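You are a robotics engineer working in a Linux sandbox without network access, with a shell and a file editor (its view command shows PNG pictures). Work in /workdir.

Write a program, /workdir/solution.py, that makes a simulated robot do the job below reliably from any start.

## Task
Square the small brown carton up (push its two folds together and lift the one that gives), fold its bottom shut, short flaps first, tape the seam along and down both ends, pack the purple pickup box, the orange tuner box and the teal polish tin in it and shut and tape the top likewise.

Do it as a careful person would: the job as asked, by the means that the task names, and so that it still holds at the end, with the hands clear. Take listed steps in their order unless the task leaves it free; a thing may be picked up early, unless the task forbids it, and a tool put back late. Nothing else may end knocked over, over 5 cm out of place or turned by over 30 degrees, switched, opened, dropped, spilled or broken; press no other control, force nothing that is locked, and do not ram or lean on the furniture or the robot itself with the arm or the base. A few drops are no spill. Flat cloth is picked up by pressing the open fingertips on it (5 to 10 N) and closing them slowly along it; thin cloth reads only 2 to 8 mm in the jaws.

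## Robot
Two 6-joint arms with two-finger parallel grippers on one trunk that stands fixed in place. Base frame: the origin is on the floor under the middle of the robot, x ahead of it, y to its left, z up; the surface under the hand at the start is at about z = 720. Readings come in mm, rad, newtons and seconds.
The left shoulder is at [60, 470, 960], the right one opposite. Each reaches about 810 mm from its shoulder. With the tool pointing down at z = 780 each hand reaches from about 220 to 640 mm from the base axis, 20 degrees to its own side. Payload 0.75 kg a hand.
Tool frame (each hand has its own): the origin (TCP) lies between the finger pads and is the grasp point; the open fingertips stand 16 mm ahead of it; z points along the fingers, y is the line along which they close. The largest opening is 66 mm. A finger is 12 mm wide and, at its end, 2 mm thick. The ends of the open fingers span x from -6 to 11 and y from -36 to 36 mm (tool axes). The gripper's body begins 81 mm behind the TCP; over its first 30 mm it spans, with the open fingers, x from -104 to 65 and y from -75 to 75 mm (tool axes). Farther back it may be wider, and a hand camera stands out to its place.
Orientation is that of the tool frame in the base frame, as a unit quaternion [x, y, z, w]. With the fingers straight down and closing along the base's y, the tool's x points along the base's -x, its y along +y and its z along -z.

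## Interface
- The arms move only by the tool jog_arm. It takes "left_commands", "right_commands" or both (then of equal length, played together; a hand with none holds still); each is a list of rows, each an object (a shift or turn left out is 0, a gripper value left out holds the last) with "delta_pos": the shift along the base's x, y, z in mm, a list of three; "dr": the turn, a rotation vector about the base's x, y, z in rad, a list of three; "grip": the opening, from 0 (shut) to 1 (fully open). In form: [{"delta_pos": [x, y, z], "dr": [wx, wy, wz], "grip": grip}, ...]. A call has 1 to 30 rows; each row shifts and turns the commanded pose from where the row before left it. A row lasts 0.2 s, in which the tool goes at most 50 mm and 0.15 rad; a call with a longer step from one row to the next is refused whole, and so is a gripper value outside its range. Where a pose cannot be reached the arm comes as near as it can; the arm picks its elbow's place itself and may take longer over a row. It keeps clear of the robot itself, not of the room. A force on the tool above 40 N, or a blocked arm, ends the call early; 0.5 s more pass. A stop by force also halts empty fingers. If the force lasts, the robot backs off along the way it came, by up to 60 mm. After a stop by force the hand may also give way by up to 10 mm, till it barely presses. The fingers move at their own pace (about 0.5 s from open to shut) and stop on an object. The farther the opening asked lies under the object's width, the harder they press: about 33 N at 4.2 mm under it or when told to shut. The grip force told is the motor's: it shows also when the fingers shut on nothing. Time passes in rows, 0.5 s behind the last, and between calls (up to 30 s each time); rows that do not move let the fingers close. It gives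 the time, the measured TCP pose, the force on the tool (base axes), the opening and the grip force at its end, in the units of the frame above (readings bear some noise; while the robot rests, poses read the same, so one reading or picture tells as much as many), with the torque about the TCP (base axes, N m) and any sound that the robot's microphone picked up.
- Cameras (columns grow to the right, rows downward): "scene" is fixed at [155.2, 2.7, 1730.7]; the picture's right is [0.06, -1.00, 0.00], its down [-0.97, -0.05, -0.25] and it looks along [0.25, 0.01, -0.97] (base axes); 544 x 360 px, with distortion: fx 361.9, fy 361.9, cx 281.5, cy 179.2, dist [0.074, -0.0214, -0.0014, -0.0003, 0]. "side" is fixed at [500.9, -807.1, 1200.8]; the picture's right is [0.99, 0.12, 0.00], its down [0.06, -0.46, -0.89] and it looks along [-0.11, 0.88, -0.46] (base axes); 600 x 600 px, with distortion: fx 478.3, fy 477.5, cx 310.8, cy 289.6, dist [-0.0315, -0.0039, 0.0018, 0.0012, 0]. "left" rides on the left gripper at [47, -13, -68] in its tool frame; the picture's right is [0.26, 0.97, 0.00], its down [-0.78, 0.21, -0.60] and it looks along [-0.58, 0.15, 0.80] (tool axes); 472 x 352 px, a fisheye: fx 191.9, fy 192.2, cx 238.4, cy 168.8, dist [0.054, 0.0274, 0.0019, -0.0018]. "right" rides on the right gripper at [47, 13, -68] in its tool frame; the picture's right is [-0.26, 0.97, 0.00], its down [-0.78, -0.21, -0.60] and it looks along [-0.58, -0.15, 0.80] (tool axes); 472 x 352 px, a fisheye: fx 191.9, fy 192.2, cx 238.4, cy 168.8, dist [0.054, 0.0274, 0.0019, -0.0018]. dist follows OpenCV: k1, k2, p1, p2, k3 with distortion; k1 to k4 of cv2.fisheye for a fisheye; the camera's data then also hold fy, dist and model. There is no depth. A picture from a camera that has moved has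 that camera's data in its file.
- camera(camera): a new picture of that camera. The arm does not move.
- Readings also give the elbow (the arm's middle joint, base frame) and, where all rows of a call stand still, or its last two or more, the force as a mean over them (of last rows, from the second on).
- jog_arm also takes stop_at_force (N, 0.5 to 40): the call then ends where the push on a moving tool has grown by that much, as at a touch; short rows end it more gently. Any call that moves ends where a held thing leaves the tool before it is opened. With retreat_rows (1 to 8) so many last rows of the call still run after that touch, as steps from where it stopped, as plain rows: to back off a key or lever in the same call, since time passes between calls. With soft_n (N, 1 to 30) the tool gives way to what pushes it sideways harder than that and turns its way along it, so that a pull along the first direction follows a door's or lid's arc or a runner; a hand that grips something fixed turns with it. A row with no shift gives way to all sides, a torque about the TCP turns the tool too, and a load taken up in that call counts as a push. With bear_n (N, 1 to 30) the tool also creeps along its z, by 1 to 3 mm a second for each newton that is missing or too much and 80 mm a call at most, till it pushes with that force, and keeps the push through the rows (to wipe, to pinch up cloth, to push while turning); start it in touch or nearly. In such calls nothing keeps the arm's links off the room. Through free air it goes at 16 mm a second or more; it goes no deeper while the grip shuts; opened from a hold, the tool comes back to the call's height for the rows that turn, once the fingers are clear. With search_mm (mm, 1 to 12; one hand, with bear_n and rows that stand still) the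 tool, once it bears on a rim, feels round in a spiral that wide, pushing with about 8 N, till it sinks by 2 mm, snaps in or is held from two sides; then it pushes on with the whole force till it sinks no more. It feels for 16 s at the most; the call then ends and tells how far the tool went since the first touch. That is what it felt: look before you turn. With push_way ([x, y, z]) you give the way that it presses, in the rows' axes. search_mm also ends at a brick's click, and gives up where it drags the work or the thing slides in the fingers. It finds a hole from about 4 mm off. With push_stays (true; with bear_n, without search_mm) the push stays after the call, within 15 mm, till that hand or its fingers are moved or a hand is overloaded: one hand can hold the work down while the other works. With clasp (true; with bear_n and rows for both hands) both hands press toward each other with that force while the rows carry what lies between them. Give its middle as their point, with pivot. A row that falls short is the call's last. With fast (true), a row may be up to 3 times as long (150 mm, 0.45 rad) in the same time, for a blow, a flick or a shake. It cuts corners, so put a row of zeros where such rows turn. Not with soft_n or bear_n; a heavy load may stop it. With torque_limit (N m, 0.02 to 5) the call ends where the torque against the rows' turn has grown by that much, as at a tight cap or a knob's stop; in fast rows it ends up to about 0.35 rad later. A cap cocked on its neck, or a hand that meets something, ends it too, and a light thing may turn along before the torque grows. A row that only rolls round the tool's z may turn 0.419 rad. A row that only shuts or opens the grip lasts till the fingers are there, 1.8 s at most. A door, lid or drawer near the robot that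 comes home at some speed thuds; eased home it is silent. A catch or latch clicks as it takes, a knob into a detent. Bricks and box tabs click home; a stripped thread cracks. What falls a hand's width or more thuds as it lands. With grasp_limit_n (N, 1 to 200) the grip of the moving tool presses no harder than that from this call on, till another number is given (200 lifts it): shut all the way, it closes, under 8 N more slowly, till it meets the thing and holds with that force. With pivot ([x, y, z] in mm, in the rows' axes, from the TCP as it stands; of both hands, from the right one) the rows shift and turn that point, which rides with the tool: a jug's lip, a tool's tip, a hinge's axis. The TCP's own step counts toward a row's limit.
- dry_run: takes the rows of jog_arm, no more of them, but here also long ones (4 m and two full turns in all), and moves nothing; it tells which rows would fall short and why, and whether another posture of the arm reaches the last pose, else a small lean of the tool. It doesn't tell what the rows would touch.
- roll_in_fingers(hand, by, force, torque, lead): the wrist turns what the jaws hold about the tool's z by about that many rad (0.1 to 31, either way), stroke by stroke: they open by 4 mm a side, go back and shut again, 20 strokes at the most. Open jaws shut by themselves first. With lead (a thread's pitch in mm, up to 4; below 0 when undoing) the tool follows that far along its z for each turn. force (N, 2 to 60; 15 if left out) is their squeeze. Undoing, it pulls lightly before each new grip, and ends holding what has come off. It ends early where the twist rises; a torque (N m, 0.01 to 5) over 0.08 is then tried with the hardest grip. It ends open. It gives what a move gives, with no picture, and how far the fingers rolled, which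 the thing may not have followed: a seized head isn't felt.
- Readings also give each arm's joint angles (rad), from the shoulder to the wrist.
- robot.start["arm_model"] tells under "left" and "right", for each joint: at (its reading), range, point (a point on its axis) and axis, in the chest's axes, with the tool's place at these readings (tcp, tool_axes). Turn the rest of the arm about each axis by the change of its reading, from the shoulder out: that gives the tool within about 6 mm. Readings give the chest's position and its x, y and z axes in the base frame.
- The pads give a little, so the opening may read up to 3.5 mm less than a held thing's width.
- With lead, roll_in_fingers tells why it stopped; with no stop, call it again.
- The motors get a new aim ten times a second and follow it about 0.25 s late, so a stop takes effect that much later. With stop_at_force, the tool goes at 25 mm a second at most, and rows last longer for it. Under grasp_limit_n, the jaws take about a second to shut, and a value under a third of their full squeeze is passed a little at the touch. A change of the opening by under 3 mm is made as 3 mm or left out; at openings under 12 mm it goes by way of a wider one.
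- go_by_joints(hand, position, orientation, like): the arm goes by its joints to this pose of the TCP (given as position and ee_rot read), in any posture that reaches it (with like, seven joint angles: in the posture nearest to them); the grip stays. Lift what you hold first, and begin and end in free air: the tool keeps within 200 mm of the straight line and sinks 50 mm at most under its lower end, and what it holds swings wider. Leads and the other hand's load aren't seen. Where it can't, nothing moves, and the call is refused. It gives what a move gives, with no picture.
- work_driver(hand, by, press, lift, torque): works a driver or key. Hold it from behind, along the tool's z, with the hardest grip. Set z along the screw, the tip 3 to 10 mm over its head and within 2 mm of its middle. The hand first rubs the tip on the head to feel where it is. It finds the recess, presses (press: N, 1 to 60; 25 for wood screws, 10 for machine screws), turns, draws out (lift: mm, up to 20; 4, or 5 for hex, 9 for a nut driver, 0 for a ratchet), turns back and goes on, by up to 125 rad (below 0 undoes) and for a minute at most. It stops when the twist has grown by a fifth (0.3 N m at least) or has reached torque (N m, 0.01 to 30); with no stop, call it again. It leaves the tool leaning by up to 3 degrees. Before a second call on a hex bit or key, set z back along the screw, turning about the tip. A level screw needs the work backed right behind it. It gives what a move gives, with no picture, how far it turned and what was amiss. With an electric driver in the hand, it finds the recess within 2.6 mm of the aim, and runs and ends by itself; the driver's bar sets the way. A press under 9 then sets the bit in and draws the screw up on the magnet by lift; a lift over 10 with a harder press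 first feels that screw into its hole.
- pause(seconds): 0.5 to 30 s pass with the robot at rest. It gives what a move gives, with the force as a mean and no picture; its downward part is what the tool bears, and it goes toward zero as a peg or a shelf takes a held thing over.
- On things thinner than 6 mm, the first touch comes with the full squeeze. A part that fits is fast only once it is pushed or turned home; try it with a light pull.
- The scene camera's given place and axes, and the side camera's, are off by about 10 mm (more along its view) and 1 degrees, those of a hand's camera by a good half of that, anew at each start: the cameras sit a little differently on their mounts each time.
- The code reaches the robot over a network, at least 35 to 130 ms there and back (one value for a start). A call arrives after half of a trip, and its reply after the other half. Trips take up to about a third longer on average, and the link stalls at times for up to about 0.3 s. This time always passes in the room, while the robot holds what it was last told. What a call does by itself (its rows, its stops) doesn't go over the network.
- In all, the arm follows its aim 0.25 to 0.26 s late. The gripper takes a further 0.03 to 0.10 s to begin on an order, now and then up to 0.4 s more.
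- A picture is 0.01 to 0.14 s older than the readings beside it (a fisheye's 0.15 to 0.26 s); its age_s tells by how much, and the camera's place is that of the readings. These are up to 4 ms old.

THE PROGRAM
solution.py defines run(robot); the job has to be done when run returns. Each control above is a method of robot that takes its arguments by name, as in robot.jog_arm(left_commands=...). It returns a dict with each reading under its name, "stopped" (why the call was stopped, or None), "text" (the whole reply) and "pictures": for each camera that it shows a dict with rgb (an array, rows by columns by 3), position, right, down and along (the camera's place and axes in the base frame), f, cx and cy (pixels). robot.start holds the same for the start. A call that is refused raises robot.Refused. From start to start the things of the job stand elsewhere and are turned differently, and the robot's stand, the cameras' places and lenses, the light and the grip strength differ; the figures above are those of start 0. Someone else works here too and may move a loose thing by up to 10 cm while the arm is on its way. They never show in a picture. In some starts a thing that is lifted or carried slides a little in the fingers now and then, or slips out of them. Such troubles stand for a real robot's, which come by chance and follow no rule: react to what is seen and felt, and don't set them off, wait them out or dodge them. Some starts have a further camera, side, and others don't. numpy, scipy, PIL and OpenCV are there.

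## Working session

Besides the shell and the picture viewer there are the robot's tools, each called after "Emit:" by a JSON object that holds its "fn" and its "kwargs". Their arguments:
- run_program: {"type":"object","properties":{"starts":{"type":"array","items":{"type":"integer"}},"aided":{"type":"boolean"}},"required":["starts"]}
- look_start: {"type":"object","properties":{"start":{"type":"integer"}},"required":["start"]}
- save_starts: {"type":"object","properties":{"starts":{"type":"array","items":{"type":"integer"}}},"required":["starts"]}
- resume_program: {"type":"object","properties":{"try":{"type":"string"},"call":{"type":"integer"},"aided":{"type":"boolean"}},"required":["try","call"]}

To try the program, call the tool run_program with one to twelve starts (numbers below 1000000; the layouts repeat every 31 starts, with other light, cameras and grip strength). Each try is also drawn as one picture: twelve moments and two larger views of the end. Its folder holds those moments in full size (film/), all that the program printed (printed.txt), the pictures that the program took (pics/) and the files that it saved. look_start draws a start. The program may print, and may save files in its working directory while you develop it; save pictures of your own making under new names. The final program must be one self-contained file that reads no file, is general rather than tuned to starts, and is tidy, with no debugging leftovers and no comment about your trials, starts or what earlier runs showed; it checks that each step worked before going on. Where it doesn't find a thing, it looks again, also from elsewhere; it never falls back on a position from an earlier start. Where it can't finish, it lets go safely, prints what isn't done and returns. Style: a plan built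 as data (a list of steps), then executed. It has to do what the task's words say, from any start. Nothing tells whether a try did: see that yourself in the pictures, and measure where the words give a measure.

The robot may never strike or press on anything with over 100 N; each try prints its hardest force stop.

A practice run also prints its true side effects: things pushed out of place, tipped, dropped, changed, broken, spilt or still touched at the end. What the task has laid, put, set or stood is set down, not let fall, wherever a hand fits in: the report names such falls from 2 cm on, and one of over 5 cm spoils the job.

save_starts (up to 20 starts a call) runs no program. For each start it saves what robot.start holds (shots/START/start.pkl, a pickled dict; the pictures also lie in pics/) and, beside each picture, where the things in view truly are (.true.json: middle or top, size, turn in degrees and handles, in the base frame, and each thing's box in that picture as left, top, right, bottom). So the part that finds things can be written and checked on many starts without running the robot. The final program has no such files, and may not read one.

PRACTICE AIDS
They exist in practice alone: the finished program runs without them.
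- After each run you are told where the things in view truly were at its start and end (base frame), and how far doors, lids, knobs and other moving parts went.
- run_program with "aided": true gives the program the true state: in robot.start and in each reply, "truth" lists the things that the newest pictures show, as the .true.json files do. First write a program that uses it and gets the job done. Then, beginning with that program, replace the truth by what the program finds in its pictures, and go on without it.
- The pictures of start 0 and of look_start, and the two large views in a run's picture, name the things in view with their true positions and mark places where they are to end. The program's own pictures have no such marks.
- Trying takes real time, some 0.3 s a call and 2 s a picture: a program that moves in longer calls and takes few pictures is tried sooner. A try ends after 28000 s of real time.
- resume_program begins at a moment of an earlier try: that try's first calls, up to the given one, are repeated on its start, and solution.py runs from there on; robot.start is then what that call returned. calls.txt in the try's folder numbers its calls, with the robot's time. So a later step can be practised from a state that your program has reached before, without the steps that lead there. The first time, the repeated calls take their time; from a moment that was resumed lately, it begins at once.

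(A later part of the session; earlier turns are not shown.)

```bash
cd /workdir; cat src/c_vision.py src/d_things.py src/e_sight.py; cat tools/env2.py
```

```text
# ---------------------------------------------------------------------------------------------------------------------
# Vision: cameras, and the fit of outline models to the edges in their pictures
# ---------------------------------------------------------------------------------------------------------------------
@dataclass
class Camera:
    place: np.ndarray
    axes: np.ndarray
    focal: np.ndarray
    centre: np.ndarray
    dist: np.ndarray
    fisheye: bool

    @classmethod
    def of(cls, picture):
        u, _, vt = np.linalg.svd(np.column_stack([picture['right'], picture['down'], picture['along']]))
        return cls(vec(*picture['position']), u @ vt, vec(picture['f'], picture.get('fy', picture['f'])),
                   vec(picture['cx'], picture['cy']), vec(*picture.get('dist', [0] * 5)),
                   picture.get('model') == 'fisheye')

    def moved(self, by, about=None):
        """The camera shifted by the first three values and turned by the last three, about itself or a point."""
        about, turned = self.place if about is None else about, rotation(by[3:6])
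        return replace(self, place=about + by[:3] + turned @ (self.place - about), axes=turned @ self.axes)

    def pixel(self, points):
        q, k = (points - self.place) @ self.axes, self.dist
        if self.fisheye:
            r = norm(q[..., :2]) + 1e-9
            t = np.arctan2(r, q[..., 2])
            d = q[..., :2] * (t * np.polyval([*k[3::-1], 1], np.minimum(t * t, 3)) / r)[..., None]
        else:
            d = q[..., :2] / np.maximum(q[..., 2:], 1e-3)
            x, y = d[..., 0], d[..., 1]
            r2 = np.minimum(x * x + y * y, 2)
            skew = np.stack([2 * k[2] * x * y + k[3] * (r2 + 2 * x * x), k[2] * (r2 + 2 * y * y) + 2 * k[3] * x * y], -1)
            d = d * np.polyval([k[4], k[1], k[0], 1], r2)[..., None] + skew
        return d * self.focal + self.centre

    def ray(self, pixels):
        want = (np.asarray(pixels, float) - self.centre) / self.focal
        d = want.copy()
        for _ in range(25):
            r = norm(d)[..., None] + 1e-9
            q = np.concatenate([d * np.sin(r) / r, np.cos(r)] if self.fisheye else [d, np.ones_like(r)], -1)
            way = unit(q) @ self.axes.T
            d = d + 0.6 * (want - (self.pixel(self.place + way * 100) - self.centre) / self.focal)
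        return way

    def on_level(self, pixels, z):
        way = self.ray(pixels)
        return self.place + way * ((z - self.place[2]) / way[..., 2])[..., None]


def sample(image, pixels):
    """The image's values at pixel positions of any shape; zero outside it."""
    flat = np.clip(pixels, -1e4, 1e4).astype(np.float32).reshape(-1, 2)
    padded = np.resize(flat, (-(-len(flat) // 1024), 1024, 2))
    values = cv2.remap(image, padded, None, cv2.INTER_LINEAR).reshape(-1, *image.shape[2:])
    return values[:len(flat)].reshape(pixels.shape[:-1] + image.shape[2:])


def above(value, level, softness):
    return np.clip((value - level) / softness + 0.5, 0, 1)


class View:
    """A picture with its camera, and which of its pixels are not taken up by the robot."""

    def __init__(self, picture):
        self.given = self.camera = Camera.of(picture)
        self.rgb, self.hand, self.told = picture['rgb'], None, None
        red, green, blue = np.log(cv2.GaussianBlur(self.rgb.astype(np.float32), (0, 0), 0.7) + 6).transpose(2, 0, 1)
        self.tone, self.redness, self.yellowness = (red + green + blue) / 3, red - green, green - blue
        self.marks = np.dstack([self.tone, 2.0 * self.yellowness - 2.4 * self.redness, 0.5 * (red - blue)])
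        self.usable = np.zeros(self.tone.shape, np.float32)
        self.usable[3:-3, 3:-3] = 1
        if self.camera.fisheye:
            rows, columns = np.indices(self.tone.shape)
            self.usable *= np.hypot(columns - self.camera.centre[0], rows - self.camera.centre[1]) < 226

    def leave_out(self, points, margin=3):
        """Ignore the pixels covered by the convex body with these corners."""
        pairs = (points[:, None] + points[None]).reshape(-1, 3) / 2
        ahead = pairs[unit(pairs - self.camera.place) @ self.camera.axes[:, 2] > 0.15]
        if len(ahead):
            hull = cv2.convexHull(np.round(self.camera.pixel(ahead)).astype(np.int32))
            cv2.fillPoly(self.usable, [hull], 0)
            cv2.polylines(self.usable, [hull], True, 0, 2 * margin + 1)

    def colours(self):
        """How much each pixel is of each named colour, from 0 to 1, judged against the table's own colour."""
        x, y = np.meshgrid(np.arange(220, 590, 8.0), np.arange(-600, 380, 8.0))
        pixels = self.camera.pixel(np.dstack([x, y, np.full_like(x, TABLE)]))
        planes = np.dstack([self.tone, self.redness, self.yellowness])
        seen = sample(planes, pixels)[sample(self.usable, pixels) > 0.99]
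        tone, redness, yellowness = np.median(seen if len(seen) > 50 else planes[self.usable > 0], axis=0)
        r, y = (self.redness - redness) / (redness + yellowness), (self.yellowness - yellowness) / (redness + yellowness)
        hue = np.degrees(np.arctan2(self.yellowness, self.redness) - np.arctan2(yellowness, redness))
        return {'card': above(hue, 4.5, 5) * above(r + y, -0.45, 0.2) * above(-hue, -25, 5),
                'purple': above(-y, 0.65, 0.3) * above(r, -0.45, 0.2),
                'orange': above(r + y, 0.55, 0.4) * above(y, 0.2, 0.2),
                'red': above(r, 0.55, 0.3) * above(-y, -0.3, 0.3),
                'white': above(-r - y, 0.35, 0.2) * above(self.tone - tone, 0.4, 0.2),
                'grey': above(-r - y, 0.25, 0.3)}

    def edge_strength(self, pixels, normals, offsets):
        """How much like an edge the picture is, from 0 to 1, at the offsets across each piece of outline."""
        along = normals[..., ::-1] * (1, -1)
        grid = pixels[:, None] + normals[:, None] * offsets[:, None]
        change = sum(sample(self.marks, grid + (along * a + normals * 0.8)[:, None])
                     - sample(self.marks, grid + (along * a - normals * 0.8)[:, None]) for a in (-3, -1, 1, 3)) / 4
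        size = norm(change)
        crest = (size >= np.roll(size, 1, 1)) & (size >= np.roll(size, -1, 1))
        crest[:, 0] = crest[:, -1] = False
        return crest * size ** 2 / (size ** 2 + 0.07 ** 2) * (sample(self.usable, grid) > 0.99)


@dataclass
class Outline:
    """Straight edges that may show in a picture, and the parallelograms that may hide them."""
    edges: np.ndarray
    faces: np.ndarray

    def __add__(self, other):
        return Outline(np.concatenate([self.edges, other.edges]), np.concatenate([self.faces, other.faces]))

    @classmethod
    def of_box(cls, box):
        corners = box.corners()
        return cls(corners[BOX_EDGES], corners[BOX_FACES])

    @classmethod
    def of_faces(cls, faces):
        faces = np.array(faces)
        return cls(np.stack([faces, np.roll(faces, -1, 1)], 2).reshape(-1, 2, 3), faces)

    @classmethod
    def of_drum(cls, middle, axes, radius, length, eye):
        """A cylinder along the third of the axes, as seen from the eye."""
        local = (eye - middle) @ axes
        graze = np.degrees(np.arccos(min(1, radius / (norm(local[:2]) + 1e-9))))
        angles = azimuth(local) + np.r_[np.arange(0, 360, 22.5), graze, -graze]
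        ring = np.column_stack([cosd(angles), sind(angles)]) @ axes[:, :2].T * radius
        low, high = middle + ring - axes[:, 2] * length / 2, middle + ring + axes[:, 2] * length / 2
        i, j = np.arange(16), np.arange(1, 17) % 16
        edges = [np.stack(pair, 1) for pair in ((low[i], low[j]), (high[i], high[j]), (low[16:], high[16:]))]
        return cls(np.concatenate(edges), np.stack([low[i], low[j], high[j], high[i]], 1))

    def points(self, which, share):
        return self.edges[which, 0] + (self.edges[which, 1] - self.edges[which, 0]) * share[:, None]

    def hides(self, eye, points):
        origin, a, b = self.faces[:, 0], self.faces[:, 1] - self.faces[:, 0], self.faces[:, 3] - self.faces[:, 0]
        normal, way = np.cross(a, b), points - eye
        reach = ((origin - eye) * normal).sum(1) / (way @ normal.T + 1e-9)
        hit = eye + way[:, None] * reach[..., None] - origin
        area = (normal ** 2).sum(1)
        u, v = (hit * np.cross(b, normal)).sum(2) / area, (hit * np.cross(normal, a)).sum(2) / area
        ahead = (reach > 0) & ((1 - reach) * norm(way)[:, None] > 4)
        return (ahead & (u > 0) & (u < 1) & (v > 0) & (v < 1)).any(1)

    def pieces(self, view, camera, step=7):
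        """The pieces of the edges that show: their edge, their place along it, their pixel and their normal."""
        ends = camera.pixel(self.edges)
        counts = np.clip(np.round(norm(ends[:, 1] - ends[:, 0]) / step), 1, 40).astype(int)
        which = np.repeat(np.arange(len(counts)), counts)
        share = np.concatenate([(np.arange(n) + 0.5) / n for n in counts])
        points = self.points(which, share)
        pixels = camera.pixel(points)
        along = camera.pixel(self.points(which, share + 0.01)) - pixels
        shown = (sample(view.usable, pixels) > 0.99) & ~self.hides(camera.place, points)
        shown &= norm(along) * 100 / counts[which] > 1.5
        return which[shown], share[shown], pixels[shown], unit(along[shown, ::-1] * (1, -1))


@dataclass
class Fit:
    values: np.ndarray
    match: float
    count: int
    doubt: np.ndarray
    score: float


def fit(model, guess, spread, blurs=(4, 3, 2, 1.5, 1, 0.8, 0.7), start=None):
    """Move the model's values, known to within the spread, till its outlines lie on edges.

    The model gives a list of (view, camera, outline) for any values. The blurs, in pixels, narrow round by round."""
    guess, spread = np.array(guess, float), np.array(spread, float)
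    values, free = np.array(guess if start is None else start, float), np.flatnonzero(spread)
    for blur in blurs:
        nudged = [model(values + np.eye(len(values))[i] * spread[i] * 0.01) for i in free]
        offsets = np.linspace(-1, 1, 4 * int(2.5 * blur + 1) + 1) * int(2.5 * blur + 1)
        normal, pull, found = np.eye(len(free)), (guess - values)[free] / spread[free], [np.zeros(0)]
        for k, (view, camera, outline) in enumerate(model(values)):
            which, share, pixels, normals = outline.pieces(view, camera)
            if not len(which):
                continue
            likely = view.edge_strength(pixels, normals, offsets) * np.exp(-0.5 * (offsets / blur) ** 2)
            total = likely.sum(1)
            miss = likely @ offsets / (total + 1e-9)
            slope = np.array([((m[k][1].pixel(m[k][2].points(which, share)) - pixels) * normals).sum(1) * 100
                              for m in nudged]).T
            weight = total / (total + 0.25) / (blur ** 2 + 0.5)
            normal, pull = normal + slope.T @ (slope * weight[:, None]), pull + slope.T @ (weight * miss)
            found.append(np.minimum(total, 1))
        values[free] += np.linalg.solve(normal, pull) * spread[free]
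    found, doubt = np.concatenate(found), np.zeros(len(values))
    doubt[free] = np.sqrt(np.diag(np.linalg.inv(normal))) * spread[free]
    score = np.log((found + 0.15) / 0.4).sum() - 0.5 * (((values - guess)[free] / spread[free]) ** 2).sum()
    return Fit(values, found.sum() / max(len(found), 1), len(found), doubt, score)


def slab(a, b, length, width):
    """The distance from a rectangle in a thing's top, below zero inside it."""
    return lambda u, v: np.maximum(np.abs(u - a) - length / 2, np.abs(v - b) - width / 2)


def disc(a, b, radius):
    return lambda u, v: np.hypot(u - a, v - b) - radius


def locate(view, paint, z, around, radius, yaws, cell=3.0):
    """Where at the height z, and how turned, the patches of colour stand out best from what is round them."""
    reach = np.arange(-70, 71) * cell
    u, v = np.meshgrid(reach, reach)
    half = int(max(np.hypot(u, v)[shape(u, v) < 15].max() for _, shape in paint) / cell) + 1
    u, v = np.meshgrid(*[np.arange(-half, half + 1) * cell] * 2)
    x, y = np.meshgrid(*[np.arange(-int(radius / cell) - half, int(radius / cell) + half + 1) * cell] * 2)
    pixels = view.camera.pixel(at_height(around, z) + x[..., None] * X + y[..., None] * Y)
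    colours, usable = view.colours(), sample(view.usable, pixels)
    maps = {name: (sample(colours[name].astype(np.float32), pixels) - 0.4) * usable for name, _ in paint}
    best = (-np.inf,)
    for yaw in yaws:
        score = 0
        for name, shape in paint:
            d = shape(u * cosd(yaw) + v * sind(yaw), v * cosd(yaw) - u * sind(yaw))
            inside, ring = d < 0, (d > 2) & (d < 15)
            kernel = (inside / inside.sum() - ring / ring.sum()) / len(paint)
            score = score + cv2.matchTemplate(maps[name], kernel.astype(np.float32), cv2.TM_CCORR)
        row, column = np.unravel_index(score.argmax(), score.shape)
        if score[row, column] > best[0]:
            place = at_height(around, z) + vec(x[0, column + half], y[row + half, 0], 0)
            best = (score[row, column], place, yaw)
    return best


# ---------------------------------------------------------------------------------------------------------------------
# The things of the job
# ---------------------------------------------------------------------------------------------------------------------
LONG, SHORT, FLAP, CARD = 210.0, 140.0, 70.0, 3.5
LONG_HINGE, SHORT_HINGE = 50.5, 47.0
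TOP, BOTTOM = -1, 1


@dataclass
class Thing:
    middle: np.ndarray
    axes: np.ndarray

    @property
    def yaw(self):
        return azimuth(self.axes[:, 0])

    def moved(self, by):
        """Shifted by the first two values and turned about the upright by the third."""
        return replace(self, middle=self.middle + at_height(by, 0), axes=turn(Z, by[2]) @ self.axes)

    def placed(self, place, yaw):
        return self.moved([*(place - self.middle)[:2], yaw - self.yaw])

    def point(self, *local):
        return self.middle + self.axes @ vec(*local)


@dataclass
class Block(Thing):
    """A box of goods, whose top has a white strip along one side, or the board that the goods lie on."""
    size: np.ndarray
    colour: str

    def boxes(self):
        return [Box(self.middle, self.axes, self.size)]

    def paint(self):
        length, width, _ = self.size
        if self.colour == 'card':
            return [('card', slab(0, 0, length, width))]
        return [(self.colour, slab(0, -width / 8, length, width * 3 / 4)), ('white', slab(0, width * 3 / 8, length, width / 4))]

    def outline(self, eye):
        outline = Outline.of_box(self.boxes()[0])
        if self.colour != 'card':
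            strip = [self.point(*self.size * (end, 0.25, 0.5)) for end in (-0.5, 0.5)]
            outline.edges = np.concatenate([outline.edges, [strip]])
        return outline


@dataclass
class Tin(Block):
    def paint(self):
        return [('grey', disc(0, 0, self.size[0] / 2))]

    def outline(self, eye):
        return Outline.of_drum(self.middle, self.axes, self.size[0] / 2, self.size[2], eye)


@dataclass
class Gun(Thing):
    """The tape gun. Its first axis runs from the handle to the roller, its third along the roller."""
    size = vec(307, 125, 58)
    ROLLER, GRIP = vec(142.5, -51.5, 0), vec(-46, -18, -8)

    def boxes(self):
        return [Box(self.point(*middle), self.axes, vec(*size)) for middle, size in (
            ((-85, -18, -10), (140, 26, 38)), ((40, 6, 0), (118, 118, 58)), ((125, -40, 0), (60, 46, 58)))]

    def paint(self):
        return [('red', slab(-85, -18, 135, 26)), ('red', disc(40, 8.5, 36))]

    def outline(self, eye, g=(40, 8.5, 0, 54, 50, 38, -85, -18, -10, 135, 22, 34)):
        roll = Outline.of_drum(self.point(*g[:3]), self.axes, g[3], g[4], eye)
        hub = Outline.of_drum(self.point(*g[:3]), self.axes, g[5], g[4] + 2, eye)
        return roll + hub + Outline.of_box(Box(self.point(*g[6:9]), self.axes, vec(*g[9:])))


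@dataclass
class Carton(Thing):
    """Its axes run along the front wall, from front to back and to the bottom end. Shear is the angle at its folds.

    Bends holds how far the flaps are folded in: by end (top, bottom) and by wall (front, right, back, left)."""
    shear: float
    bends: np.ndarray

    @property
    def slant(self):
        return self.axes @ vec(cosd(self.shear), sind(self.shear), 0)

    @property
    def upper_end(self):
        return BOTTOM if self.axes[2, 2] > 0 else TOP

    def at(self, along, across, height=0):
        """A point by its shares of the half length and half width, and by mm toward the bottom end."""
        return self.middle + self.axes[:, 0] * along * LONG / 2 + self.slant * across * SHORT / 2 + self.axes[:, 2] * height

    def faces(self):
        """The four walls, then the flaps of the top and the bottom; the first side of a flap is its hinge."""
        corners, down = [self.at(*c) for c in ((-1, -1), (1, -1), (1, 1), (-1, 1))], self.axes[:, 2]
        walls, flaps = [], {TOP: [], BOTTOM: []}
        for k in range(4):
            along = unit(corners[(k + 1) % 4] - corners[k])
            out = np.cross(along, down)
            a, b = corners[k] + (out - along) * CARD / 2, corners[(k + 1) % 4] + (out + along) * CARD / 2
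            half = down * (SHORT_HINGE if k % 2 else LONG_HINGE)
            walls.append([a - half, b - half, b + half, a + half])
            for end, bend in zip((TOP, BOTTOM), self.bends[:, k]):
                leaf = FLAP * (down * end * cosd(bend) - out * sind(bend))
                c, d = a + along * 4 + half * end, b - along * 4 + half * end
                flaps[end].append([c, d, d + leaf, c + leaf])
        return np.array(walls + flaps[TOP] + flaps[BOTTOM])

    def boxes(self):
        return [Box(f.mean(0), np.column_stack([unit(f[1] - f[0]), unit(f[3] - f[0]), unit(np.cross(f[1] - f[0], f[3] - f[0]))]),
                    vec(norm(f[1] - f[0]), norm(f[3] - f[0]), 2 * CARD)) for f in self.faces()]

    def paint(self):
        return [('card', slab(0, 0, LONG + SHORT, 2 * (LONG_HINGE + FLAP)))]

    def outline(self, eye):
        faces = self.faces()
        edges = np.stack([faces, np.roll(faces, -1, 1)], 2)
        creased = self.bends.ravel() > 15
        return Outline(np.concatenate([edges[:4, 1], edges[4:, 1:].reshape(-1, 2, 3), edges[4:, 0][creased]]), faces)


def flat_carton():
    return Carton(vec(0, 0, TABLE + 6), np.column_stack([X, Z, -Y]), 2.0, np.zeros((2, 4)))


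def goods():
    def on_board(kind, size, colour):
        return kind(vec(0, 0, TABLE + 9 + size[2] / 2), np.eye(3), vec(*size), colour)

    return {'purple box': on_board(Block, (100, 55, 40), 'purple'), 'orange box': on_board(Block, (95, 50, 45), 'orange'),
            'tin': on_board(Tin, (52, 52, 50), 'grey')}


def outline_of(things, eye):
    outlines = [thing.outline(eye) for thing in things]
    return sum(outlines[1:], outlines[0])


# ---------------------------------------------------------------------------------------------------------------------
# Looking: pictures, finding things in them, and the calibration of cameras and joints
# ---------------------------------------------------------------------------------------------------------------------
def mounted(view, zero_error, mount_error):
    """Where a hand's camera truly was, given the errors of the joints' zeros and of its mount."""
    told, true = view.hand.pose(view.told), view.hand.pose(view.told + zero_error)
    camera = view.given.moved(np.r_[told.R @ mount_error[:3], told.R @ mount_error[3:]])
    return camera.moved(np.r_[true.p - told.p, turn_between(told.R, true.R)], told.p)


def view_of(picture, name, hands, scene_error):
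    view = View(picture)
    view.hand = next((hand for hand in hands if hand.name == name), None)
    if view.hand:
        view.told = view.hand.joints - view.hand.zero_error
        view.camera = mounted(view, view.hand.zero_error, view.hand.mount_error)
    else:
        view.camera = view.given.moved(scene_error)
    for hand in hands:
        elbow, wrist, tcp, forearm, _, tool = hand.links(hand.joints)
        parts = gripper_parts(hand.gap, hand.side)
        for part in parts[:3] if hand is view.hand else parts:
            view.leave_out(tcp + part @ tool.T, 7 if hand is view.hand else 2)
        if hand is not view.hand:
            cube = CORNERS @ forearm.T * 36
            for a, b in ((hand.shoulder, elbow), (elbow, wrist), (wrist, tcp - tool[:, 2] * 150)):
                view.leave_out(np.concatenate([a + cube, b + cube]), 2)
    return view


def refine(things, views, shift=12, angle=4, others=()):
    """The things moved onto their edges in the views, and how well they match there."""
    def moved(values):
        return [thing.moved(values[3 * i:]) for i, thing in enumerate(things)]

    def model(values):
        cameras = [view.camera.moved(by) for view, by in zip(views, values[3 * len(things):].reshape(-1, 6))]
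        return [(view, camera, outline_of(moved(values), camera.place)) for view, camera in zip(views, cameras)]

    spread = np.concatenate([[shift, shift, 0 if isinstance(thing, Tin) else angle] for thing in things]
                            + [[2, 2, 2, 0.4, 0.4, 0.4] if view.hand else np.zeros(6) for view in views])
    result = fit(model, np.zeros(len(spread)), spread)
    return moved(result.values), result


def spot(thing, view, around, radius):
    """Find a thing that lies on the table by its colours and then its edges, or None."""
    top = TABLE + 8 if isinstance(thing, Carton) else thing.middle[2] + thing.size[2] / 2
    plain = len(thing.paint()) == 1
    yaws = [0] if isinstance(thing, Tin) else range(0, 180 if plain else 360, 4 if plain else 6)
    score, place, yaw = locate(view, thing.paint(), top, around, radius, yaws, 4.0 if plain and len(yaws) > 1 else 2.5)
    turns = (0, 180) if isinstance(thing, Carton) else (0,)
    (found,), result = max((refine([thing.placed(place, yaw + extra)], [view]) for extra in turns), key=lambda r: r[1].score)
    found.note = (round(score, 2), round(result.match, 2), result.count)
    return found


def find_leaflet(view):
    """A leaning wall that stands for the leaflet, set on the edge of its white face that is nearest to the robot."""
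    white = cv2.morphologyEx((view.colours()['white'] * view.usable > 0.7).astype(np.uint8), cv2.MORPH_CLOSE, np.ones((5, 5)))
    _, labels, stats, _ = cv2.connectedComponentsWithStats(white)
    points = view.camera.on_level(np.argwhere(labels > 0)[:, ::-1], TABLE)
    inside = (points[:, 0] > 480) & (points[:, 0] < 1100) & (np.abs(points[:, 1]) < 650)
    parts = labels[labels > 0]
    if inside.sum() < 300:
        return []
    hull = cv2.convexHull(points[inside & (parts == np.bincount(parts[inside]).argmax()), :2].astype(np.float32))[:, 0]
    hull = cv2.approxPolyDP(hull, 8, True)[:, 0]
    a, b = max(zip(hull, np.roll(hull, -1, 0)), key=lambda side: side[0][1] - side[1][1])
    axes = turn(Z, azimuth(a - b) - 90) @ turn(Y, 20)
    return [Box(at_height((a + b) / 2, TABLE) + axes @ vec(50, 0, 140), axes, vec(100, max(norm(a - b), 420) + 30, 300))]


def calibrate(things, scene, views, hands):
    """Fit the scene camera's place, the joints' zeros and the cameras' mounts so that all views agree on the things."""
    own = [1.5, 1.5, 1.5, 0.3, 0.3, 0.3]
    starts = {}
    for view in views:
        outline = outline_of(things, view.camera.place)

        def alone(by):
            return [(view, view.camera.moved(by), outline)]

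        spread, tries = [16] * 3 + [4] * 3, np.concatenate([np.zeros((1, 3)), CORNERS * 3, np.eye(3) * 6, np.eye(3) * -6])
        rough = max((fit(alone, np.zeros(6), spread, (7, 6, 5, 4, 3, 2, 1.5), np.r_[0, 0, 0, angles]) for angles in tries),
                    key=lambda result: result.score)
        fine = fit(alone, np.zeros(6), spread, (2, 1.5, 1, 1), rough.values)
        if fine.match > 0.42 and fine.count > 80:
            starts[view] = fine.values

    def parts(values):
        arms = {hand: (np.radians(values[6 + 12 * i:][:6]), values[12 + 12 * i:][:6]) for i, hand in enumerate(hands)}
        moved = [thing.moved(values[30 + 3 * i:]) for i, thing in enumerate(things)]
        return values[:6], arms, moved, values[30 + 3 * len(things):].reshape(-1, 6)

    def model(values):
        scene_error, arms, moved, wobbles = parts(values)
        cameras = [scene.given.moved(scene_error)] + [
            mounted(view, *arms[view.hand]).moved(by) for view, by in zip(starts, wobbles)]
        outline = outline_of(moved, None)
        return [(view, camera, outline) for view, camera in zip([scene, *starts], cameras)]

    while True:
        spread = np.r_[[10] * 3, [1] * 3, [1.5, 1.5, 1.5, 4, 1.5, 3, 4, 4, 7, 0.6, 0.6, 0.6] * 2,
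                       [30, 30, 3] * len(things), own * len(starts)]
        start = np.concatenate([np.zeros(30 + 3 * len(things)), *starts.values()])
        scene_error, arms, moved, wobbles = parts(fit(model, np.zeros(len(spread)), spread, (1, 1.5, 1.5, 1, 1, 0.8), start).values)
        odd = norm(wobbles / own)
        if not len(odd) or odd.max() < 5.5:
            return scene_error, arms, moved, list(starts), odd
        del starts[list(starts)[odd.argmax()]]
import glob as _g, json, pickle, os, sys, time
for _f in sorted(_g.glob('/workdir/src/[a-y]_*.py')): exec(compile(open(_f).read(), _f, 'exec'), globals())
np.set_printoptions(precision=1, suppress=True, linewidth=200)
def start(s): return pickle.load(open(f'/workdir/shots/{s}/start.pkl', 'rb'))
def truth0(s):
    t = {}
    for c in ['scene', 'side', 'left', 'right']:
        for th in json.load(open(f'/workdir/shots/{s}/pics/000_{c}.true.json'))['things']: t[th['name'].replace('small brown ', '')] = th
    return t
def draw(view, cam, outline, scale=2, im=None, colour=(0, 255, 255)):
    if im is None: im = cv2.resize(view.rgb, None, fx=scale, fy=scale, interpolation=cv2.INTER_CUBIC)
    _, _, px, n = outline.pieces(view, cam, 5)
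    for p in (px + 0.5) * scale - 0.5: cv2.circle(im, (int(p[0] * 16), int(p[1] * 16)), 14, colour, -1, cv2.LINE_AA, 4)
    return im
def sheet(ims, cols, path='/workdir/view/m.png'):
    h = max(i.shape[0] for i in ims); w = max(i.shape[1] for i in ims); o = np.zeros((h * -(-len(ims) // cols), w * cols, 3), np.uint8)
    for k, i in enumerate(ims): o[k // cols * h:k // cols * h + i.shape[0], k % cols * w:k % cols * w + i.shape[1]] = i
    cv2.imwrite(path, o[..., ::-1])
def label(im, t): im = np.ascontiguousarray(im); cv2.putText(im, str(t), (3, 13), 0, 0.45, (255, 255, 0)); return im
```

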